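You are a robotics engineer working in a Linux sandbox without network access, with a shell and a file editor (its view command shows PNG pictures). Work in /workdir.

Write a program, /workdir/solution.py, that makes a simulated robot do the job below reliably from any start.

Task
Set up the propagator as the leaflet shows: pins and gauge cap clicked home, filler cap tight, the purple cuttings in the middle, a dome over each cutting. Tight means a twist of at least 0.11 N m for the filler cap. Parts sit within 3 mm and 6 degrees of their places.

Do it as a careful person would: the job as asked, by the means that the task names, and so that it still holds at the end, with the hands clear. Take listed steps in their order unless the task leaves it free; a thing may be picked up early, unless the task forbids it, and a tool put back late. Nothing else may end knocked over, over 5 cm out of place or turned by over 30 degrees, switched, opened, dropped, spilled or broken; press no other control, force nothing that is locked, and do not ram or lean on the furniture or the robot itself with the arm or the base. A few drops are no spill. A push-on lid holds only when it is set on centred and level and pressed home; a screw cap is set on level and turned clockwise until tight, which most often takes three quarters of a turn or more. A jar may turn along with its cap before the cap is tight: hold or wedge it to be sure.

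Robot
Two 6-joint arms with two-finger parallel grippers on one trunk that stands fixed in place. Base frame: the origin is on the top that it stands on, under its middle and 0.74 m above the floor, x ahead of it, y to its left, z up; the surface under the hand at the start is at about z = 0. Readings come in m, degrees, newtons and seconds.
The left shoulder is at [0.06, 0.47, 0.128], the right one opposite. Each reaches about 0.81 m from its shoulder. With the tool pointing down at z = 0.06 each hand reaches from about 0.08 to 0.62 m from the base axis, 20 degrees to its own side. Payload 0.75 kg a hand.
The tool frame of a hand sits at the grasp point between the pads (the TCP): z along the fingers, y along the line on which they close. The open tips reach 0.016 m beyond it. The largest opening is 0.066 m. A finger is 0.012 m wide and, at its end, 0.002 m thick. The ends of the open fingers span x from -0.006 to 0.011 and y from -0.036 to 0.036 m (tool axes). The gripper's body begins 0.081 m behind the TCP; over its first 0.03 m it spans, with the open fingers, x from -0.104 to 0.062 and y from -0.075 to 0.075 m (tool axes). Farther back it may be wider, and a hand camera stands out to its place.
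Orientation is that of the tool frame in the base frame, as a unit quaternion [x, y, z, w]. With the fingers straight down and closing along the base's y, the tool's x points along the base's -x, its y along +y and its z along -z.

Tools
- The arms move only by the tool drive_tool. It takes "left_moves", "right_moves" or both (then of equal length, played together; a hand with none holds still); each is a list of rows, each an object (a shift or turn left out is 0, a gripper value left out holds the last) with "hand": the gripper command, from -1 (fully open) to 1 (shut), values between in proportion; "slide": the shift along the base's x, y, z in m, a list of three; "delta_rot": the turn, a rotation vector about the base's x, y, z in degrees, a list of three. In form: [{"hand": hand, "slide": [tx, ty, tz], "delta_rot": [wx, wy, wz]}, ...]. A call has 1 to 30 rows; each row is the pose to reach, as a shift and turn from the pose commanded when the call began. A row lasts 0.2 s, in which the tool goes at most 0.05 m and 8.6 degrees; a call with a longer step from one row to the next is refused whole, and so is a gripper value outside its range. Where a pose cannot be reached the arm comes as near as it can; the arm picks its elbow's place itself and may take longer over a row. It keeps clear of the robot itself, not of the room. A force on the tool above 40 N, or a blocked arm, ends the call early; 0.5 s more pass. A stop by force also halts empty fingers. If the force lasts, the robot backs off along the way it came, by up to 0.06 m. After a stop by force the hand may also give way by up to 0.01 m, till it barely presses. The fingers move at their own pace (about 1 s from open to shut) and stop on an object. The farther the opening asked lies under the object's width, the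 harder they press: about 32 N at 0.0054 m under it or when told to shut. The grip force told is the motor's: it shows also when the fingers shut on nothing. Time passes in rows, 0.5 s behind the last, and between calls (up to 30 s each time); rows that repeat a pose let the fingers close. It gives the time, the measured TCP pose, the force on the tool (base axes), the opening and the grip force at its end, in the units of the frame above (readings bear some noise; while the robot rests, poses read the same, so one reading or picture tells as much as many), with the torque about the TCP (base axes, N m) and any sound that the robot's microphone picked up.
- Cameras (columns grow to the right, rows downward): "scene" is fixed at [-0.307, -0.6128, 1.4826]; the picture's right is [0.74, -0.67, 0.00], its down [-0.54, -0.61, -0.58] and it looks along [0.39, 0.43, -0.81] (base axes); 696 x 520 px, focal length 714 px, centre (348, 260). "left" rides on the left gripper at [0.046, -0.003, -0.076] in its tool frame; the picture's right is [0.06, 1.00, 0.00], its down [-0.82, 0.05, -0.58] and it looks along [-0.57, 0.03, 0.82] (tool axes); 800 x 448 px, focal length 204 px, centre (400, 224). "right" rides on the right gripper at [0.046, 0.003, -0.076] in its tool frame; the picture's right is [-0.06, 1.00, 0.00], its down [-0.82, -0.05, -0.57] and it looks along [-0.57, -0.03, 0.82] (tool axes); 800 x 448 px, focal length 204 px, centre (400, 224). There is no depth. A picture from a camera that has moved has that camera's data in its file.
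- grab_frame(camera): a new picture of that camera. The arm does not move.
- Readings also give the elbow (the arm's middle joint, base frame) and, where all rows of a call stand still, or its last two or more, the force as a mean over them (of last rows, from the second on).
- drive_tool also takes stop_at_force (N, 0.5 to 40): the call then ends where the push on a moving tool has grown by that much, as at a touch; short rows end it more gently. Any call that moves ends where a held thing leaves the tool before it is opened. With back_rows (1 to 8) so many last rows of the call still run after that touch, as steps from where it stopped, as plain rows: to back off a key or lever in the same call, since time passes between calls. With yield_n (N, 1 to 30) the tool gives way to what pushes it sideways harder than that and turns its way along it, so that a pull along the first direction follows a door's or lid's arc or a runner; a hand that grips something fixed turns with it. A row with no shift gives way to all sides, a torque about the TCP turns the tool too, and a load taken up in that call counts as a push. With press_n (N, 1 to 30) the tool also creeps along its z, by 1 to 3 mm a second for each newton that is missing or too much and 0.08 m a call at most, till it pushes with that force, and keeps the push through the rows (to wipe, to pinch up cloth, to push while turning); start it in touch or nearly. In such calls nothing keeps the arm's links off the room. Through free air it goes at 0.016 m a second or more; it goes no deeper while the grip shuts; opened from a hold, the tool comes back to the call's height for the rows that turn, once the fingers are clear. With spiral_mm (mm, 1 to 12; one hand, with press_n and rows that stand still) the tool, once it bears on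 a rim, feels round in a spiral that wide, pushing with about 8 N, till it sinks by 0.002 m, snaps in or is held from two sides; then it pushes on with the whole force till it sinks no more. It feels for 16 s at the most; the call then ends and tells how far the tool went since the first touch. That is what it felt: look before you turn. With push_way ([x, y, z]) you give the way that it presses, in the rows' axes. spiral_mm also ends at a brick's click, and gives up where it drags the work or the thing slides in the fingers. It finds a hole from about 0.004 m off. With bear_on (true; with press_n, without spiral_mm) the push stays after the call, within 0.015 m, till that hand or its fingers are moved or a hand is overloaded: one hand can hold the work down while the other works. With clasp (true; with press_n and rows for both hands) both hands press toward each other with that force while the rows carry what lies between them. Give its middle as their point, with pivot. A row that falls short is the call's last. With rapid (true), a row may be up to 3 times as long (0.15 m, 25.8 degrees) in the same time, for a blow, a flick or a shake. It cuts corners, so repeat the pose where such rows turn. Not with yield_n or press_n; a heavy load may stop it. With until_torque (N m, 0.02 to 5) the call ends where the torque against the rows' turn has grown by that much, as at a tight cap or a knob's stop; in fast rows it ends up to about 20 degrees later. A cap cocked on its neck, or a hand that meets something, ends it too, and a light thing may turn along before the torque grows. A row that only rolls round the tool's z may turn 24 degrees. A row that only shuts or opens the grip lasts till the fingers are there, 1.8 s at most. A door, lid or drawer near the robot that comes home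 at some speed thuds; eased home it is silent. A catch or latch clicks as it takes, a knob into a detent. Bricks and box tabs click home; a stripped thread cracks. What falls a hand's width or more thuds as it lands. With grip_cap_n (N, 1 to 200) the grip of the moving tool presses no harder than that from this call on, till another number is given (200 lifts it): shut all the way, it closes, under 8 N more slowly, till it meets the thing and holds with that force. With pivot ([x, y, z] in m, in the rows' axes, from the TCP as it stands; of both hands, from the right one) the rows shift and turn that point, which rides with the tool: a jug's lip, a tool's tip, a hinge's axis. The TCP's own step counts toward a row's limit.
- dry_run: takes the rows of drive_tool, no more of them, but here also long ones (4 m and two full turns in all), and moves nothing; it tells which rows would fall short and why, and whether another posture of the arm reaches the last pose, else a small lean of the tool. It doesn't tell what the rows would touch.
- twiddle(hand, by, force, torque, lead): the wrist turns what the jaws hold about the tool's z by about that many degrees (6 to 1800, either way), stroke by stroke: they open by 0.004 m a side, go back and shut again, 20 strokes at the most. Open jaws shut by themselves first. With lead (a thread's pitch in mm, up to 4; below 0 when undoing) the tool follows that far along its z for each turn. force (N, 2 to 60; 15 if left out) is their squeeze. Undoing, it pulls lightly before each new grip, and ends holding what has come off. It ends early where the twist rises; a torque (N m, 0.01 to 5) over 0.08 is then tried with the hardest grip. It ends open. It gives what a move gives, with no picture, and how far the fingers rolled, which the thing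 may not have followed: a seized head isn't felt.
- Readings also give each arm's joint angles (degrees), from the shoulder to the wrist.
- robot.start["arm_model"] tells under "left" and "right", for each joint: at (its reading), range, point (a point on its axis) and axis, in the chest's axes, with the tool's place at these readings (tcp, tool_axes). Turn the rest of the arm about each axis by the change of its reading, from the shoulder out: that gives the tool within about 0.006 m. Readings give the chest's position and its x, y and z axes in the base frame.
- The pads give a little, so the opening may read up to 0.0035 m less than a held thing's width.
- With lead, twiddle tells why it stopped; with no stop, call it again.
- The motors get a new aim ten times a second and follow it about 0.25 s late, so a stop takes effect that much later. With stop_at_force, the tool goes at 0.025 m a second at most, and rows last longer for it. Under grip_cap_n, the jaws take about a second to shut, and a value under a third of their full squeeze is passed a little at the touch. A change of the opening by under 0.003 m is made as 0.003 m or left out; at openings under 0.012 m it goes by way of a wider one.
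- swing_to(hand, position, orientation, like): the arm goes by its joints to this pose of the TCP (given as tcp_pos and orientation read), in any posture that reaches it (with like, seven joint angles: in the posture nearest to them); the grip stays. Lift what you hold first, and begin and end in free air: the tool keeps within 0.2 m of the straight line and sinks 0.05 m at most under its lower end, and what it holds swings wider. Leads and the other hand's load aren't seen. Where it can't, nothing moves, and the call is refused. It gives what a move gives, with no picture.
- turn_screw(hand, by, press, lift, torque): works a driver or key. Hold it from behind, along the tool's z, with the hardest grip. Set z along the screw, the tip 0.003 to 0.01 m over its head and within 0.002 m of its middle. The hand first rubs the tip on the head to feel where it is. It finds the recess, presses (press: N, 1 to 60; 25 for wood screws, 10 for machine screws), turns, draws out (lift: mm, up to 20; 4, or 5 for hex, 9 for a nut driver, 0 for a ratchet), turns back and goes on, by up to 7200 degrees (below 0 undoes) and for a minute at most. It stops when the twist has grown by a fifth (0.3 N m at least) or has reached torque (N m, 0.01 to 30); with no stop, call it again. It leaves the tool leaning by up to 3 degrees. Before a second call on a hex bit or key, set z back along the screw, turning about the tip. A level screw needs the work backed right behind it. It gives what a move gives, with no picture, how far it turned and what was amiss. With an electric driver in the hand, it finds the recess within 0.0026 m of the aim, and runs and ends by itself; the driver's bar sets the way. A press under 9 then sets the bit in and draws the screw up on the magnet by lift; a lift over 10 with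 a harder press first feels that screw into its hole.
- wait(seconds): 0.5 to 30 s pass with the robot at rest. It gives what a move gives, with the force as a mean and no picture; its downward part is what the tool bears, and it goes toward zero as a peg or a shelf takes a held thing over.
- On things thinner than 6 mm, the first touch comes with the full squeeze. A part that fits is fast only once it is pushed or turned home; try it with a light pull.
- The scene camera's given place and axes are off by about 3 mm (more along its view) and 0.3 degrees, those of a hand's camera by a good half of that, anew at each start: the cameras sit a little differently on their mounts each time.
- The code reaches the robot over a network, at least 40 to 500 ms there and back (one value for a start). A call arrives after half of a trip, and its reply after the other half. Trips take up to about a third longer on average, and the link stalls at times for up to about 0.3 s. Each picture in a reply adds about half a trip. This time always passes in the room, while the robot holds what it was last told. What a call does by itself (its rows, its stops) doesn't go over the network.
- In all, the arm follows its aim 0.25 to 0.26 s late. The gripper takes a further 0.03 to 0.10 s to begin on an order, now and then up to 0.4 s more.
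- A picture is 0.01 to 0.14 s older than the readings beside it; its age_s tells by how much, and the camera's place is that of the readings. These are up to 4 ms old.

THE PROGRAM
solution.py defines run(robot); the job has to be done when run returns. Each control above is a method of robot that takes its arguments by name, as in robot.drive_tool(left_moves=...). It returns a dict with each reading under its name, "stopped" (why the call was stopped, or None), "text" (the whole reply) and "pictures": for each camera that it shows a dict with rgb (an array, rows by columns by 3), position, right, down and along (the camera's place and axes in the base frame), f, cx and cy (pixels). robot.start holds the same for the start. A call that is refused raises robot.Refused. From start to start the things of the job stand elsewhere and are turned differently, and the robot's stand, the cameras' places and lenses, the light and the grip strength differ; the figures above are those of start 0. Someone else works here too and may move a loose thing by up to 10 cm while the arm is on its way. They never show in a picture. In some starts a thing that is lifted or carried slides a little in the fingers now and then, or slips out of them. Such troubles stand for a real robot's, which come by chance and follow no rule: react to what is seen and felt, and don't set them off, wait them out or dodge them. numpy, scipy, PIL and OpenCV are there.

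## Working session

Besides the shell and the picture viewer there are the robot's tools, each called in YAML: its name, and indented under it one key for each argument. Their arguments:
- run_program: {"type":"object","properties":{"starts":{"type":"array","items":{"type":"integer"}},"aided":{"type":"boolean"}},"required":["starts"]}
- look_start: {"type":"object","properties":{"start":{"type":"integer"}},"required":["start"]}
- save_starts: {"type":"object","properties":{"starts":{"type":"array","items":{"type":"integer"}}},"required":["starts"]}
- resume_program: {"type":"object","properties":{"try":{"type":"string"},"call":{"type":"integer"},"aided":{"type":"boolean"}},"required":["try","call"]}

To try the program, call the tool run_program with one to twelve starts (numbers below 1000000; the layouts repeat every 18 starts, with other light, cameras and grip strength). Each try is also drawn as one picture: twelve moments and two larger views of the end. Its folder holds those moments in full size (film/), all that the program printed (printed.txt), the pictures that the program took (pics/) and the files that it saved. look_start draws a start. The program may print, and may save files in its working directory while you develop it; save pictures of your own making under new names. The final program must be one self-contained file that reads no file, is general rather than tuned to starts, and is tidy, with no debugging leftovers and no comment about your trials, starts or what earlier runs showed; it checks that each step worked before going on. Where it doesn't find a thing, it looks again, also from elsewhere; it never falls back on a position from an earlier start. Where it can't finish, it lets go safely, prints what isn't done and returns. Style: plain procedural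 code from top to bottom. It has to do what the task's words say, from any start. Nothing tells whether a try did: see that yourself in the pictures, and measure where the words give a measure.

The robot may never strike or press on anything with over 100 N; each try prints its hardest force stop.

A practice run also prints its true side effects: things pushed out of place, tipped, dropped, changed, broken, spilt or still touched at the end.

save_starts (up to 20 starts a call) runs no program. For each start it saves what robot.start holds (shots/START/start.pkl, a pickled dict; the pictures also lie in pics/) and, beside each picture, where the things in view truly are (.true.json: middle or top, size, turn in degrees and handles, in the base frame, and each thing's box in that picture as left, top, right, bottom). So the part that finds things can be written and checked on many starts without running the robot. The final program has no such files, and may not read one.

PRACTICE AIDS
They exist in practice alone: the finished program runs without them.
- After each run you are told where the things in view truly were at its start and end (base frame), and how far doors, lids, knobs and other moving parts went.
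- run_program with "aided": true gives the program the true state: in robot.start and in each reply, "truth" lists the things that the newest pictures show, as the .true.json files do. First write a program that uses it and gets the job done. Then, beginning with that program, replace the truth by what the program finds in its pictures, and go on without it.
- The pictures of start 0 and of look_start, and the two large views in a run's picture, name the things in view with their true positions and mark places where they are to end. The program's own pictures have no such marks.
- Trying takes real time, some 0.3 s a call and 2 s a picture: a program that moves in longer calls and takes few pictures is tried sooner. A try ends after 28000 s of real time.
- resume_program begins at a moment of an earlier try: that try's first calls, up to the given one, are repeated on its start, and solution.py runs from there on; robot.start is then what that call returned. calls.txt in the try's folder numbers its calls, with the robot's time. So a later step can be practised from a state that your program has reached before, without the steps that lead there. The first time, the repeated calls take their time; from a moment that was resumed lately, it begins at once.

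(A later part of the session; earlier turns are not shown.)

```bash
cd /workdir; cat src/c_find.py src/d_move.py
```

```text
# ---------------------------------------------------------------- finding things

COUNT = {'deck': 1, 'trough': 1, 'pin': 2, 'filler cap': 1, 'tube': 1, 'float': 1, 'gauge cap': 1,
         'pot': 4, 'cutting': 4, 'dome': 4}
# The tilts of its axis at which a part can rest on the table.
TILTS = {'deck': [0], 'trough': [0], 'pin': [90], 'filler cap': [0], 'tube': [0, 86], 'float': [0, 90],
         'gauge cap': [0, 90], 'pot': [0, 68], 'cutting': [0, 90], 'dome': [0, 90]}
CELL = 2 * MM
TABLE_X, TABLE_Y = CELL * np.arange(-48, 372), CELL * np.arange(-240, 378)


def resting(kind, tilt, yaw=0.0, place=(0, 0)):
    """The pose of a part on the table with its middle over a place."""
    axes = turn(UP * yaw) @ turn([0, tilt * DEG, 0])
    size = SHAPE[kind]['size'][SHAPE[kind]['colour'] != 'hole']
    lowest = (size[:, 1:3] * np.cos(tilt * DEG) - size[:, 3:5] * np.sin(tilt * DEG)).min()
    return pose([*(place - axes[:2, 2] * HEIGHT[kind] / 2), -lowest], axes)


def resting_doubt(kind, tilt, across):
    if tilt:
        return doubt(across, 0.3, 1.5, 2.5 * across)
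    return doubt(across, 0.3, 1.2, 1) if kind in RACKED_SHAPE else doubt(across, 0.05, 0.1, 0.5 * across)


def floor_maps(views, layers):
    """For each (colour, height): how well the views agree that this colour is at that height over the table."""
    sums = {layer: np.zeros((2, len(TABLE_X), len(TABLE_Y)), np.float32) for layer in layers}
    for view in views:
        camera = camera_pose(view)
        for colour, height in layers:
            plane = np.column_stack([[0, CELL, 0], [CELL, 0, 0], [TABLE_X[0], TABLE_Y[0], height] - camera[:3, 3]])
            lens = np.array([[view['f'], 0, view['centre'][0]], [0, view['f'], view['centre'][1]], [0, 0, 1]])
            mapping = lens @ camera[:3, :3].T @ plane
            free, like = (cv2.warpPerspective(image, mapping, (len(TABLE_Y), len(TABLE_X)),
                                              flags=cv2.INTER_LINEAR | cv2.WARP_INVERSE_MAP)
                          for image in (view['free'], np.clip(likeness(view, colour), -2, 2)))
            dx, dy, dz = TABLE_X[:, None] - camera[0, 3], TABLE_Y - camera[1, 3], height - camera[2, 3]
            ahead = dx * camera[0, 2] + dy * camera[1, 2] + dz * camera[2, 2] > 0
            weight = free * ahead / (dx ** 2 + dy ** 2 + dz ** 2) ** 1.5
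            sums[colour, height] += [like * weight, weight]
    return {layer: total / (weight + 5) for layer, (total, weight) in sums.items()}


def cross_sections(kind, tilt, level):
    """For each colour of a resting part: (colour, height) and a stencil of its widest cross-section."""
    frame, sections = resting(kind, tilt), {}
    count = int(np.hypot(HEIGHT[kind] / 2, RADIUS[kind]) / CELL) + 6
    x, y = np.mgrid[-count:count + 1, -count:count + 1] * CELL
    for body in filter(None, (SHAPE[kind], CLEAR_SHAPE.get(kind))):
        for colour in set(body['colour']) - {'hole', 'side', 'rim', 'thread'}:
            size = body['size'][body['colour'] == colour]
            height = apply(frame, UP * size[size[:, 3:].sum(1).argmax(), 1:3].mean())[2]
            own = {key: values[np.isin(body['colour'], (colour, 'hole'))] for key, values in body.items()}
            inside = contains(own, apply(inverse(frame), np.dstack([x, y, height + 0 * x])))
            around = ndimage.binary_dilation(inside, iterations=4) & ~ndimage.binary_dilation(inside)
            sections[colour, round(height + level, 3)] = (inside / inside.sum() - around / around.sum()).astype(np.float32)
    return sections


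def sightings(views, kinds, near=None, level=0.0):
    """Where the views show the colour and footprint of a part that rests at this level: (kind, pose, doubt)."""
    stances = {(kind, tilt): cross_sections(kind, tilt, level) for kind in kinds for tilt in TILTS[kind]}
    maps, found = floor_maps(views, {layer for sections in stances.values() for layer in sections}), []
    for (kind, tilt), sections in stances.items():
        long = SHAPE[kind]['box'].any()
        yaws = np.arange(0, 180, 2.0) if long else np.arange(0, 360, 15.0) if tilt else [0.0]
        best, best_yaw = np.zeros((2, len(TABLE_X), len(TABLE_Y)), np.float32)
        for yaw in yaws:
            score = np.mean([cv2.filter2D(maps[layer], -1, ndimage.rotate(stencil, yaw, reshape=False, order=1))
                             for layer, stencil in sections.items()], 0)
            best_yaw, best = np.where(score > best, yaw, best_yaw), np.maximum(score, best)
        if near is not None:
            best *= np.hypot(TABLE_X[:, None] - near[0], TABLE_Y - near[1]) < 0.2
        peaks = np.argwhere((best == ndimage.maximum_filter(best, 13)) & (best > 0.13))
        for i, j in sorted(peaks, key=lambda peak: -best[tuple(peak)])[:1 if long else COUNT[kind] + 4]:
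            yaw = best_yaw[i, j]
            for yaw in [yaw - 180] if kind == 'trough' else [yaw, yaw - 180] if tilt or long else [0]:
                frame = resting(kind, tilt, yaw * DEG, (TABLE_X[i], TABLE_Y[j]))
                for height in [level] + [RACK_FLOOR] * (kind in RACKED_SHAPE and not tilt):
                    found.append((kind, shifted(frame, UP * height), resting_doubt(kind, tilt, 2)))
    return found


def remember():
    return world['mean'].copy(), world['cov'].copy()


def recall(memory):
    world['mean'], world['cov'] = memory[0].copy(), memory[1].copy()


def clearest_views(part, views, most):
    """The nearest views that have the part's middle in the open."""
    ranked = []
    for view in views:
        camera = camera_pose(view)
        pixel, depth = project(view, camera, middle(part)[None])
        if depth[0] > 0.02 and sample(view['free'], pixel)[0]:
            ranked.append((norm(middle(part) - camera[:3, 3]), len(ranked), view))
    return [view for _, _, view in sorted(ranked)[:most]]


def leaf_shares(part, views):
    """How much of the place of a cutting's leaves looks purple, and how much green."""
    spots = apply(part_pose(part), np.mgrid[-4:5:4, -4:5:4, 65:91:5].reshape(3, -1).T * MM)
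    votes, seen = np.zeros(2), 1.0
    for view in clearest_views(part, views, 5):
        pixels = project(view, camera_pose(view), spots)[0]
        votes += [sample(likeness(view, colour), pixels).sum() for colour in ('purple', 'lime')]
        seen += sample(view['free'], pixels).sum()
    return votes / seen


def end_share(deck, views):
    """How well the filler neck and the tube's hole fit, which alone tell the deck's ends apart."""
    found = [[0.0]]
    for view in clearest_views(deck, views, 6):
        edges = part_edges(deck, view)
        if len(edges['points']):
            offsets, clear = edge_offsets(view, edges, 1.5)
            local = apply(inverse(own_pose(deck)), edges['points'])
            found.append((clear * (abs(offsets) < 1))[np.hypot(abs(local[:, 0]) - TUBE_X * MM, local[:, 1]) < 0.012])
    return np.concatenate(found).mean()


def try_sighting(kind, frame, sigma, views):
    """How well a sighting's whole shape fits the views, and its sharpened pose. The belief stays as it was."""
    memory, shares = remember(), []
    part = new_part(kind, frame, sigma)
    for view in clearest_views(part, views, 4):
        begin_view(view)
        shares.append(match(view, part, (2, 1.5), least=0.4))
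        if len(shares) == 2 and max(share or 0 for share in shares) < 0.25:
            break
    frame, shares = own_pose(part), sorted(share for share in shares if share is not None)
    quality = np.mean(shares[-3:]) * (1 if len(shares) > 1 else 0.8) if shares else 0.0
    if kind == 'cutting':
        quality = (0.15 + 0.85 * quality) * ramp(leaf_shares(part, views).max(), 0.3, 0.55)
    if kind == 'deck':
        quality = (quality + end_share(part, views)) / 2
    recall(memory)
    return quality, frame


def overlap(part, other):
    """Whether two parts claim the same spot on the table."""
    if other['done'] or {'trough', 'deck'} & {part['kind'], other['kind']}:
        return part['kind'] == other['kind'] and norm(middle(part) - middle(other)) < 1.2 * RADIUS[part['kind']]
    return norm(middle(part) - middle(other)) < 0.7 * (RADIUS[part['kind']] + RADIUS[other['kind']]) + 8 * MM


def of_kind(kind):
    return [part for part in world['parts'] if part['kind'] == kind]


def missing_kinds():
    return [kind for kind in COUNT if len(of_kind(kind)) < COUNT[kind]]


def find_parts(views, kinds, near=None, hints=()):
    """Add the missing parts of these kinds that the views show, the best fitting first."""
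    tried = [(*try_sighting(kind, frame, sigma, views), kind, sigma)
             for kind, frame, sigma in [*sightings(views, kinds, near), *hints]]
    for quality, frame, kind, sigma in sorted(tried, key=lambda entry: -entry[0]):
        if quality > 0.42 and kind in missing_kinds():
            part = new_part(kind, frame, 0.75 * sigma)
            if not any(overlap(part, other) for other in world['parts']):
                part.update(quality=quality, purple=kind == 'cutting' and np.argmax(leaf_shares(part, views)) == 0)
                world['parts'].append(part)


def calibrate_on_deck(views):
    """Bring the cameras' first large errors down by the deck alone, always taking the best view next."""
    seeds = []
    for view in [view for view in views if view['hand'] == 'left'][:4]:
        for kind, frame, _ in sightings([view], ['deck']):
            memory = remember()
            part = new_part(kind, frame, doubt(15, 0.05, 0.1, 3))
            share = match(view, part, (5, 3, 2, 1.5)) or 0
            seeds.append((share * np.sqrt(len(part_edges(part, view)['pixels'])), len(seeds), frame))
            recall(memory)
    if not seeds:
        return False
    deck = new_part('deck', max(seeds)[2], doubt(15, 0.05, 0.1, 3))
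    for hand in HANDS:
        waiting = [view for view in views if view['hand'] == hand]
        while waiting:
            gains = []
            for view in waiting:
                memory = remember()
                share = match(view, deck, (5, 3, 2, 1.5)) or 0
                gains.append((share > 0.5) * share ** 3 * np.sqrt(len(part_edges(deck, view)['pixels'])))
                recall(memory)
            if max(gains) == 0:
                break
            view = waiting.pop(int(np.argmax(gains)))
            begin_view(view)
            match(view, deck, (5, 3, 2, 1.5), least=0.5)
    return True


def refine(view, parts, reach=0.4):
    """Match the nearer of these parts in a view."""
    begin_view(view)
    eye = camera_pose(view)[:3, 3]
    for part in sorted(parts, key=lambda part: norm(middle(part) - eye) - RADIUS[part['kind']]):
        if norm(middle(part) - eye) < reach:
            match(view, part, (2, 1.5), least=0.55)


# ---------------------------------------------------------------- the room left by other things

VOXEL = 3 * CELL
LEAFLET_SLOPE, LEAFLET_HEIGHT = np.tan(60 * DEG), 0.29


def carved_heights(views):
    """The heights of whatever else stands on the table: space that no view shows to be empty."""
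    centres = np.stack(np.meshgrid(TABLE_X[1::3], TABLE_Y[1::3], np.arange(VOXEL / 2, 0.14, VOXEL), indexing='ij'), -1)
    bare = np.argwhere(floor_maps(views, [('table', 0.0)])['table', 0.0] > 0.7)
    rim = cv2.convexHull(bare.astype(np.int32))[:, 0] * CELL + [TABLE_X[0], TABLE_Y[0]]
    rim = np.vstack([segment([*a, 0], [*b, 0], 0.01)[:, :3] for a, b in zip(rim, np.roll(rim, 1, 0))])
    empty, filled = np.zeros((2,) + centres.shape[:3], np.float32)
    for view in views:
        camera = camera_pose(view)
        telling = np.zeros_like(view['free'])
        for value, points in [(1, rim)] + [(0, apply(part_pose(part), hull_points(part['kind'], 3 * MM)))
                                           for part in world['parts']]:
            pixels, depth = project(view, camera, points)
            if (depth > 0.01).sum() > 2:
                cv2.fillConvexPoly(telling, cv2.convexHull(pixels[depth > 0.01].astype(np.int32)), value)
        table = cv2.erode(likeness(view, 'table'), np.ones((2, 2)))
        pixels, depth = project(view, camera, centres)
        pixels = pixels.reshape(len(pixels), -1, 2)
        weight = (depth > 0.01) / np.maximum(norm(centres - camera[:3, 3], axis=3) / 0.3, 1) ** 3
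        empty += weight * sample(table, pixels).reshape(weight.shape)
        filled += weight * sample((1 - table) * telling * view['free'], pixels).reshape(weight.shape)
    solid = (filled > 1.0) & (empty < 0.25)
    solid = np.logical_and.accumulate(ndimage.binary_closing(np.pad(solid, 2, 'edge'))[2:-2, 2:-2, 2:-2], 2)
    return np.kron(ndimage.binary_opening(solid, np.ones((2, 2, 1))).sum(2) * VOXEL, np.ones((3, 3)))


def printed_points(views):
    """Places of marks that two views both show."""
    seen, points = [], [np.zeros((0, 3))]
    for view in views:
        grey = np.clip((view['rgb'] / view['white']).mean(2) * 200, 0, 255).astype(np.uint8)
        keys, marks = cv2.SIFT_create(1500, contrastThreshold=0.02).detectAndCompute(grey, view['free'])
        if not keys:
            continue
        camera, spots = camera_pose(view), (np.array([key.pt for key in keys]) - view['centre']) / view['f']
        eye, rays = camera[:3, 3], unit(np.column_stack([spots, np.ones(len(spots))])) @ camera[:3, :3].T
        for other_eye, other_rays, other_marks in seen:
            if 0.05 < norm(other_eye - eye) < 0.35:
                pairs = cv2.BFMatcher(crossCheck=True).match(marks, other_marks)
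                pairs = np.array([(p.queryIdx, p.trainIdx) for p in pairs if p.distance < 250], int).reshape(-1, 2)
                first, second = rays[pairs[:, 0]], other_rays[pairs[:, 1]]
                normal = np.cross(first, second)
                sine = np.maximum(norm(normal, axis=1), 1e-6)
                reach = (np.cross(other_eye - eye, second) * normal).sum(1) / sine ** 2
                meet = (abs(normal @ (other_eye - eye)) < 1.5 * MM * sine) & (reach > 0.1) & (sine > 0.17)
                points.append(eye + first[meet] * reach[meet, None])
        seen.append((eye, rays, marks))
    return np.vstack(points)


def leaflet_heights(views):
    """The leaflets are as white as the table, so they are found by their print: many marks in one leaning plane."""
    points = printed_points(views)
    points = points[(points[:, 0] > 0.45) & (points[:, 2] > 0.02) & (points[:, 2] < LEAFLET_HEIGHT)]
    for part in world['parts']:
        points = points[norm(points[:, :2] - middle(part)[:2], axis=1) > 0.035]
    feet, sides = points[:, 0] - points[:, 2] / LEAFLET_SLOPE, points[:, 1]
    heights = np.zeros((len(TABLE_X), len(TABLE_Y)))
    for foot, side in zip(feet, sides):
        beside = abs(sides - side) < 0.04
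        if (beside & (abs(feet - foot) < 2.5 * MM)).sum() > max(6, 0.25 * beside.sum()):
            strip = abs(TABLE_Y - side) < 0.035
            slope = np.clip((TABLE_X[:, None] - foot) * LEAFLET_SLOPE, 0, LEAFLET_HEIGHT)
            heights[:, strip] = np.maximum(heights[:, strip], slope)
    return heights


def solid_points(solid, margin=0.0):
    """Points around one solid of a part, in the part's frame."""
    colour, (is_box, x, z0, z1, a, b) = solid[0], np.array(solid[1]) * MM
    points = []
    for z in np.linspace(z0 - margin, z1 + margin, int((z1 - z0) / 0.02) + 2):
        if is_box:
            points += [[along, side * (b + margin), z] for along in np.linspace(-a - margin, a + margin, 19)
                       for side in (-1, 0, 1)]
        else:
            radius = np.interp(z, (z0, z1), (a, b)) + margin + (colour == 'leaf') * 4 * MM
            points += list(circle(x, z, radius, 0.01)[:, :3])
    return np.array(points)


def hull_points(kind, margin=0.0):
    return np.vstack([solid_points(solid, margin) for solid in SOLIDS[kind] + CLEAR_SOLIDS.get(kind, [])
                      if solid[0] != 'hole'])


def understand(views):
    """From the first round of pictures: the cameras' errors, the parts and the room."""
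    for view in views:
        match(view, None, (10, 5, 2, 1.5) if view is views[0] or view['hand'] != last else (2, 1.5), least=0.6)
        last = view['hand']
    for view in views:
        mask_fingers(view)
    if not calibrate_on_deck(views):
        return
    for _ in range(2):
        find_parts(views, missing_kinds())
        for view in views:
            refine(view, world['parts'])
    world['room'] = np.maximum(carved_heights(views), leaflet_heights(views))


# ---------------------------------------------------------------- moving

REACH = 0.59
# A tool that stays this far above its goal has met something.
BLOCKED = 6 * MM
COMPLIANCE = np.array([0, 0.2, 0.11, 0.7, 0.7, 0]) * DEG


class Setback(Exception):
    """A step did not work out."""


def require(condition, trouble):
    if not condition:
        raise Setback(trouble)


def call(name, **arguments):
    try:
        reply = getattr(world['robot'], name)(**arguments)
    except world['robot'].Refused as refusal:
        raise Setback(f'{name} was refused ({refusal})')
    if 'left_tcp_pos' in reply:
        world['reply'] = reply
    world['snapped'] |= any(sound in str(reply.get('heard')) for sound in ('snap', 'click'))
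    return reply


def look(hand):
    reply = call('wait', seconds=0.5)
    view = make_view(hand, call('grab_frame', camera=hand)['pictures'][hand], reply)
    begin_view(view)
    return view


def grip(hand, width, force=200):
    """Open or shut the fingers, and return their opening."""
    rows = [{'hand': float(np.clip(1 - 2 * width / MAX_OPENING, -1, 1))}] * 3
    return call('drive_tool', grip_cap_n=force, **{hand + '_moves': rows})[hand + '_width']


def softness(hand, joints):
    """How far the soft joints sag from their aim, and how far friction holds them back to either side of that."""
    load = chain(hand, joints)[3]
    return (np.array([0, 0.16 + 0.172 * load[1], 0.1 * load[2], 0.7 * load[3], 0.7 * load[4], 0]) * DEG,
            np.array([0.12, 0.4 + 0.109 * abs(load[1]), 0.3, 0.14, 0.22, 0.15]) * DEG)


def joints_at(hand, tool):
    """The joint readings at which the tool truly has this pose, or None."""
    joints = joints_for(hand, nudged(tool, -arm_values(hand, SLOP)))
    return None if joints is None else joints - joint_error(hand, joints)


def regain_aim(hand):
    """After a stop, or a call that moves by itself: make the arm's present pose its known aim."""
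    joints = read_joints(hand, world['reply'])
    aim = chain(hand, joints - softness(hand, joints)[0])[0]
    world['arms'][hand] = {'aim': aim, 'bias': np.zeros(6), 'sure': True}
    try:
        call('swing_to', hand=hand, position=aim[:3, 3].tolist(),
             orientation=Rotation.from_matrix(aim[:3, :3]).as_quat().tolist())
    except Setback:
        world['arms'][hand]['sure'] = False


def rows_for(hand, aims):
    rows, last = [], np.zeros(3)
    for aim in aims:
        slide, rotation = np.split(twist_to(world['arms'][hand]['aim'], aim), 2)
        last = min(rotation, rotation - 2 * np.pi * unit(rotation), key=lambda vector: norm(vector - last))
        rows.append({'slide': slide.tolist(), 'delta_rot': (last / DEG).tolist()})
    return {hand + '_moves': rows}


def drive(hand, aims):
    for first in range(0, len(aims), 30):
        reply = call('drive_tool', **rows_for(hand, aims[first:first + 30]))
        world['arms'][hand]['aim'] = aims[first:first + 30][-1]
        if reply['stopped'] or 'out of reach' in reply['text']:
            regain_aim(hand)
            raise Setback(f'the {hand} arm did not get through')


def roll(hand, angle):
    """Turn the tool clockwise about its own axis, and return the torque that stands against it."""
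    aim = world['arms'][hand]['aim']
    drive(hand, [aim @ pose(axes=turn(UP * share * angle)) for share in (0.3, 0.7, 1, 1, 1)])
    return world['reply'][hand + '_torque'][2]


def paced(hand, leg, step):
    """One set of joint angles for each row along a leg, slowing down at its end."""
    tools = [chain(hand, joints)[0] for joints in leg]
    moves = np.array([twist_to(a, b) for a, b in zip(tools, tools[1:])])
    rows = np.cumsum(np.r_[0, np.maximum(norm(moves[:, :3], axis=1) / step, norm(moves[:, 3:], axis=1) / 0.12) + 1e-6])
    count = int(rows[-1]) + 1
    times = np.r_[np.arange(1, count), count - 0.45, count - 0.12, count] if count > 1 else np.ones(1)
    return np.column_stack([np.interp(times / count * rows[-1], rows, angles) for angles in np.transpose(leg)])


def follow(hand, legs, step=0.03, free=True):
    """Drive along legs of joint readings, aiming beyond them by the joints' sag and friction."""
    arm, last, way = world['arms'][hand], read_joints(hand, world['reply']), np.zeros(6)
    aims = [arm['aim']]
    for joints in np.vstack([paced(hand, leg, step) for leg in legs if len(leg) > 1]):
        way, last = np.clip(way + (joints - last) / (0.1 * DEG), -1, 1), joints
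        sag, friction = softness(hand, joints)
        start = aims[-1]
        move = twist_to(start, chain(hand, joints - sag + friction * way - arm['bias'])[0])
        count = int(max(norm(move[:3]) / 0.045, norm(move[3:]) / 0.14)) + 1
        aims += [nudged(start, move * (k + 1) / count) for k in range(count)]
    drive(hand, aims[1:] + aims[-1:])
    if free and tool_pose(hand)[2, 3] - true_tool(hand, last)[2, 3] < BLOCKED:
        arm['bias'] += 0.4 * np.clip(read_joints(hand, world['reply']) - last, -0.01, 0.01)


def within_reach(hand, tool):
    """The pose, drawn level towards the shoulder as far as the arm needs."""
    wrist = tool[:3, 3] - HAND_LENGTH * tool[:3, 2] - SHOULDER[hand]
    span = np.sqrt(max(REACH ** 2 - wrist[2] ** 2, 0))
    return shifted(tool, wrist * [1, 1, 0] * min(0, span / norm(wrist[:2]) - 1))


def straight(hand, start, end):
    """A leg of joint readings that takes the tool along a straight line."""
    move = twist_to(start, end)
    shares = np.linspace(0, 1, int(norm(move[:3]) / 0.01 + norm(move[3:]) / 0.1) + 2)
    leg = [joints_at(hand, within_reach(hand, nudged(start, move * share))) for share in shares]
    require(all(joints is not None for joints in leg), f'the {hand} arm cannot reach its way')
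    return np.clip(np.unwrap(leg, axis=0), *JOINT_RANGE)


def move(hand, tool, step=0.015, free=True):
    """Go straight to a pose, and return what is left of the way."""
    follow(hand, [straight(hand, tool_pose(hand), tool)], step, free)
    return tool[:3, 3] - tool_pose(hand)[:3, 3]


def settle(hand, tool, within, heights=(0, 0, 0), upright=0.5):
    """Go to a pose by way of these heights over it (mm), until the tool is close enough; height counts by a share."""
    for height in heights:
        left = move(hand, shifted(tool, UP * height * MM))
        if norm(left * [1, 1, upright]) < within and height < 3 or left[2] < -BLOCKED:
            break


def descend(hand, tool):
    """Go down to a pose slowly and in short stages. Where something is in the way, ease off and return False."""
    start = tool_pose(hand)
    way = twist_to(start, tool)
    for share in np.linspace(0, 1, int(norm(way[:3]) / 0.015) + 2)[1:]:
        if move(hand, nudged(start, way * share), 0.006, free=False)[2] < -BLOCKED:
            move(hand, tool_pose(hand), free=False)
            return False
    return True


def push(hand, tool, force):
    """Aim so far beyond a pose that the soft joints push straight down there with about this force."""
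    joints = joints_at(hand, tool)
    read, points, lines, _ = chain(hand, joints)
    give = COMPLIANCE * jacobian(points, lines, read[:3, 3])[2] * force
    follow(hand, [np.array([read_joints(hand, world['reply']), joints - give])], 0.06, free=False)


def rise(hand, by, step=0.015):
    move(hand, shifted(tool_pose(hand), UP * by), step)
```

```bash
cd /workdir; sed -n 1,45p src/b_see.py | tail -n 0; grep -n "def coupling" -A 40 src/b_see.py | head -60; cat src/e_plan.py
```

```text
74:def coupling(view, origin, part=None, held=False):
75-    """How the unknowns shift and turn a thing at the origin against the camera."""
76-    hand, joints = view['hand'], view['joints']
77-    slots, matrix = world['slots'][hand], np.zeros((6, len(world['mean'])))
78-    tool, points, lines, load = chain(hand, joints + joint_error(hand, joints))
79-    axes = np.kron(np.eye(2), tool[:3, :3])
80-
81-    def about(point):
82-        return np.hstack([np.eye(6)[:, :3], jacobian(point, np.eye(3), origin)])
83-
84-    matrix[:, slots[MOUNT]] = -about(camera_pose(view)[:3, 3]) @ axes
85-    if not held:
86-        matrix[:, slots[OFFSET]] = -jacobian(points, lines, origin)
87-        matrix[:, slots[FLEX]] = matrix[:, slots[OFFSET]] * load
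88-        matrix[:, slots[SLOP]] = -about(tool[:3, 3])
89-    if part:
90-        matrix[:, part['slots']] = axes if held else np.eye(6)
91-    return matrix
92-
93-
94-# ---------------------------------------------------------------- pictures
95-
96-def project(view, camera, points):
97-    """Pixels and depths of points."""
98-    local = (points - camera[:3, 3]) @ camera[:3, :3]
99-    depth = local[..., 2]
100-    return local[..., :2] / np.maximum(depth, 1e-3)[..., None] * view['f'] + view['centre'], depth
101-
102-
103-def sample(image, pixels):
104-    size = pixels.shape[:-1] + image.shape[2:]
105-    if not pixels.size:
106-        return np.zeros(size)
107-    grid = pixels.reshape(-1, pixels.shape[-2], 2).astype(np.float32)
108-    return cv2.remap(image, grid, None, cv2.INTER_LINEAR).reshape(size)
109-
110-
111-def on_finger(points, side, opening):
112-    return (points + [0, opening / 2, 0]) * [1, side, 1]
113-
114-


# ---------------------------------------------------------------- planning grasps and ways

PINCH = np.array([3.5, 0, 10]) * MM
TIP = 15.6 * MM
SPARE_OPENING = 14 * MM
# For each kind: the height of the grip on it and its width there (mm), and the squeeze (N).
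HOLD = {'deck': (12.5, 19.5, 200), 'pin': (29.5, 16.4, 200), 'filler cap': (13, 31.1, 200), 'tube': (60, 22.5, 20),
        'float': (79, 8.4, 20), 'gauge cap': (42, 21.4, 20), 'pot': (38, 38.6, 15), 'cutting': (44.5, 29.5, 5),
        'dome': (89, 13.5, 15)}
# How far above its final place each kind is lined up before it goes in, once or twice (mm).
GAPS = {'deck': [12], 'pin': [26], 'filler cap': [15], 'tube': [56], 'float': [74], 'gauge cap': [30, 12], 'pot': [30],
        'cutting': [42], 'dome': [78, 16]}
COLLARED = ('pot', 'cutting', 'dome')
# Slim parts are measured poorly by a camera that looks along them.
SLIM = ('pin', 'tube', 'float', 'gauge cap')
LEANS = (0, 15, -15, 30, -30, 42, -42, 50, -50, 90, -90)
MARGINS = np.array([0, 2, 4, 7, 10, 15, 20]) * MM
# The gripper behind the fingers, as boxes in the tool's axes: x from and to, half width, z from and to (mm).
GRIPPER_BOXES = [(-22, 24, 76, -105, -78), (-35, 35, 32, -235, -88), (20, 63, 12, -93, -71), (-105, -30, 27, -142, -97)]
# Whatever travels keeps above the tallest loose thing, which may have been moved.
TRANSIT = 0.112
PARKING = {'left': pose([0.3, 0.58, 0.26], tool_axes(0)), 'right': pose([0.3, -0.47, 0.26], tool_axes(0))}


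def gripper_points(opening):
    points = []
    for z in np.r_[15.6:-24:-4, -24:-82:-8]:
        low, high, inner, outer = (np.interp(-z, (-15.6, 39, 54, 82), values) for values in (
            (-1, -22, -27, -15), (8, 21, 28.5, 22), (0, 6, 7.6, 8), (2, 19.7, 23.5, 24)))
        points += [[x, side * (y + opening / MM / 2), z] for x in np.linspace(low, high, 4) for y in (inner, outer)
                   for side in (-1, 1)]
    for x0, x1, half, z0, z1 in GRIPPER_BOXES:
        counts = np.array([x1 - x0, 2 * half, z1 - z0]) // 14 + 2
        grid = np.indices(counts).reshape(3, -1).T / (counts - 1)
        points += list([x0, -half, z0] + grid[(grid % 1 == 0).any(1)] * [x1 - x0, 2 * half, z1 - z0])
    return np.array(points) * MM


def cells(points):
    return (np.clip(np.round((points[..., 0] - TABLE_X[0]) / CELL).astype(int), 0, len(TABLE_X) - 1),
            np.clip(np.round((points[..., 1] - TABLE_Y[0]) / CELL).astype(int), 0, len(TABLE_Y) - 1))


def height_maps(without=None):
    """The heights of everything on the table, widened by each of the margins."""
    heights = world['room'].astype(np.float32)
    for part in world['parts']:
        if part is without or part['hand']:
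            continue
        own, frame = np.zeros_like(heights), part_pose(part)
        for solid in SOLIDS[part['kind']] + CLEAR_SOLIDS.get(part['kind'], []):
            points = apply(frame, solid_points(solid))
            outline = cv2.convexHull(np.column_stack(cells(points)[::-1]).astype(np.int32))
            if solid[0] != 'hole':
                own = np.maximum(own, cv2.fillConvexPoly(np.zeros_like(own), outline, float(points[:, 2].max())))
            elif part['kind'] == 'trough':
                cv2.fillConvexPoly(own, outline, float(points[:, 2].min()))
        heights = np.maximum(heights, own)
    discs = [np.hypot(*np.ogrid[-n:n + 1, -n:n + 1]) <= n + 0.3 for n in np.round(MARGINS / CELL).astype(int)]
    return np.array([cv2.dilate(heights, disc.astype(np.uint8)) for disc in discs])


def clearance(maps, points, slack=1.0):
    """The widest margin that these points keep; below zero, how deep they would be in something."""
    rows, columns = cells(points)
    depth = (maps[:, rows, columns] + MARGINS[:, None] * slack - points[:, 2]).max(1)
    return MARGINS[depth <= 0].max() if depth[0] <= 0 else -depth[0]


def comfortable(joints):
    return (joints is not None and (abs(joints - JOINT_RANGE.mean(0)) < np.ptp(JOINT_RANGE, axis=0) / 2 - 5 * DEG).all()
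            and joints[2] > 39 * DEG and abs(joints[3]) < 100 * DEG and joints[4] > 15 * DEG)


def route(hand, goal):
    """Legs of joint readings to a pose: straight up, across at the lowest clear height, and straight down."""
    start, maps = tool_pose(hand), height_maps()
    held = [part for part in world['parts'] if part['hand'] == hand]
    points = np.vstack([gripper_points(world['reply'][hand + '_width'])]
                       + [apply(own_pose(part), hull_points(part['kind'])) for part in held])
    near = norm(twist_to(start, goal) * [1, 1, 0, 0.1, 0.1, 0.1]) < 0.02
    best = -np.inf, None
    hang = max(tool[2, 3] - apply(tool, points)[:, 2].min() for tool in (start, goal))
    for height in np.arange(0.02 if near else TRANSIT + hang, 0.32, 0.015):
        up, down = (straight(hand, tool, shifted(tool, UP * max(height - tool[2, 3], 0))) for tool in (start, goal))
        across = np.linspace(up[-1], down[-1], int(abs(up[-1] - down[-1]).max() / 0.04) + 2)
        room = min(clearance(maps, apply(true_tool(hand, joints), points)) for joints in across)
        if room > best[0]:
            best = room, [leg for leg in (up, across, down[::-1]) if abs(leg[0] - leg[-1]).max() > 1e-4]
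        if room >= (4 * MM if near else 15 * MM):
            break
    return best[1]


def can_go(hand, goal):
    """Whether the arm would get to a pose without meeting the robot's own body."""
    joints = np.vstack([leg[np.linspace(0, len(leg) - 1, 9).astype(int)] for leg in route(hand, goal)] or [[]])
    if not joints.size:
        return True
    try:
        return 'short' not in call('dry_run', **rows_for(hand, [chain(hand, row)[0] for row in joints]))['text']
    except Setback:
        return False


def travel(hand, goal):
    legs = route(hand, goal)
    if legs:
        follow(hand, legs)
    if not world['arms'][hand]['sure']:
        regain_aim(hand)
        move(hand, goal)
    require(tool_pose(hand)[2, 3] < goal[2, 3] + 2 * BLOCKED, f'something is in the way of the {hand} hand')


def make_way_for(hand):
    other = HANDS[hand == 'left']
    if norm(tool_pose(other)[:3, 3] - PARKING[other][:3, 3]) > 0.05:
        travel(other, PARKING[other])


def squared(part):
    """The part's pose, turned about its axis so that its y is level when it lies and its x is ahead when it stands."""
    frame = part_pose(part)
    if part['kind'] == 'deck':
        return frame
    axis = frame[:3, 2]
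    side = unit(np.cross(axis, [1, 0, 0]) if axis[2] > 0.85 else np.cross(UP, axis))
    return pose(frame[:3, 3], np.column_stack([np.cross(side, axis), side, axis]))


def grasp(kind, yaw, lean):
    """The tool's pose in the frame of the part that it holds. On a short collar, a leaning hand grips higher and
    nearer to the low corner of its fingertips."""
    slant = np.sin(lean * DEG) * (kind in COLLARED)
    pinch = PINCH * [0.3 if kind == 'filler cap' else 1, 1, 1] + [3 * MM * slant, 0, 0]
    return pose(UP * (HOLD[kind][0] * MM + 3 * MM * min(abs(slant), 0.5)), tool_axes(yaw, lean)) @ pose(-pinch)


def ways_to_hold(kind, frame, maps, lift, yaws=None):
    """For each (hand, lean): the grasps on a part at this pose with their costs, the cheapest first."""
    points = gripper_points(HOLD[kind][1] * MM + SPARE_OPENING)
    slack = ramp(points[:, 2], 0.0, -0.05)
    yaws = yaws or ((90, -90) if kind == 'deck' else range(-180, 180, 15) if frame[2, 2] > 0.85 else (0, 180))
    ways = {}
    for lean in (0,) if kind in ('deck', 'filler cap') else LEANS:
        for yaw in yaws:
            tool = frame @ grasp(kind, yaw, lean)
            if tool[2, 2] > -0.6:
                continue
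            room = clearance(maps, apply(tool, points), slack)
            cost = np.interp(room / MM, (-30, -0.1, 0, 2, 4, 7, 10, 15), (60, 20, 12, 6, 3, 1.2, 0.5, 0))
            cost += (np.arccos(-tool[2, 2]) / (40 * DEG)) ** 2 + 1.5 * (kind in SLIM and -90 < lean < -20)
            for hand in HANDS:
                low, high = (joints_for(hand, shifted(tool, UP * height)) for height in (0, lift))
                if comfortable(low) and comfortable(high) and (kind != 'filler cap' or low[5] < 70 * DEG):
                    strain = ramp(low[4], 40 * DEG, 15 * DEG) + 2 * ramp(high[2], 55 * DEG, 39 * DEG) + 0.1 * abs(low[5])
                    style = hand, yaw if kind == 'deck' else lean
                    ways.setdefault(style, []).append((cost + strain, yaw, lean))
    return {style: sorted(found) for style, found in ways.items()}


def cheapest(takes, puts):
    return min([(takes[style][0][0] + puts[style][0][0], style) for style in takes if takes[style] and puts.get(style)],
               default=(np.inf, None))


def resting_places(part, maps):
    """Poses on free spots of the table, where a part can wait for another grasp."""
    kind, frame = part['kind'], part_pose(part)
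    tilt = 0 if frame[2, 2] > 0.85 else TILTS[kind][-1]
    free = ndimage.distance_transform_edt(maps[0] < 1 * MM) * CELL
    reach = np.hypot(TABLE_X[:, None] - SHOULDER['left'][0], abs(TABLE_Y) + SHOULDER['left'][1])
    merit = np.minimum(free, 0.07) - 0.25 * np.maximum(reach - 0.56, 0)
    merit[(free < (HEIGHT[kind] / 2 if tilt else RADIUS[kind]) + 10 * MM)] = -1
    merit[(TABLE_X < 0.09) | (TABLE_X > 0.48)] = merit[:, (TABLE_Y < -0.2) | (TABLE_Y > 0.55)] = -1
    places = []
    for _ in range(6):
        i, j = np.unravel_index(merit.argmax(), merit.shape)
        if merit[i, j] > -1:
            places += [resting(kind, tilt, yaw * DEG, (TABLE_X[i], TABLE_Y[j])) for yaw in range(0, 360 if tilt else 1, 30)]
        merit[np.hypot(TABLE_X[:, None] - TABLE_X[i], TABLE_Y - TABLE_Y[j]) < 0.05] = -1
    return places


def plan_transfer(part, goal):
    """How to move a part: (hand, grasp, the tool's pose for setting it down, a resting place or None for the goal)."""
    kind, frame, maps = part['kind'], squared(part), height_maps(part)
    takes = ways_to_hold(kind, frame, maps, 0.07 if kind == 'cutting' else 0.04)
    puts = ways_to_hold(kind, goal, maps, (GAPS[kind][0] + 5) * MM, (45, -135) if kind == 'filler cap' else None)
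    targets = [(0.0, None, puts)]
    stable = kind != 'deck' and (kind != 'float' or frame[2, 2] < 0.85)
    for _ in range(60):
        if stable and len(targets) == 1 and cheapest(takes, puts)[0] > 4:
            for place in resting_places(part, maps):
                ways = ways_to_hold(kind, place, maps, 0.04)
                targets.append((3 + cheapest(ways, puts)[0], place, ways))
        extra, place, ways = min(targets, key=lambda target: target[0] + cheapest(takes, target[2])[0])
        cost, style = cheapest(takes, ways)
        if not extra + cost < 50:
            break
        hand = style[0]
        make_way_for(hand)
        take = grasp(kind, *takes[style][0][1:])
        put = (goal if place is None else place) @ grasp(kind, *ways[style][0][1:])
        if not can_go(hand, frame @ take):
            takes[style].pop(0)
        elif not can_go(hand, put):
            ways[style].pop(0)
        else:
            return hand, take, put, place
    raise Setback(f'there is no clear grasp on the {kind}')
```

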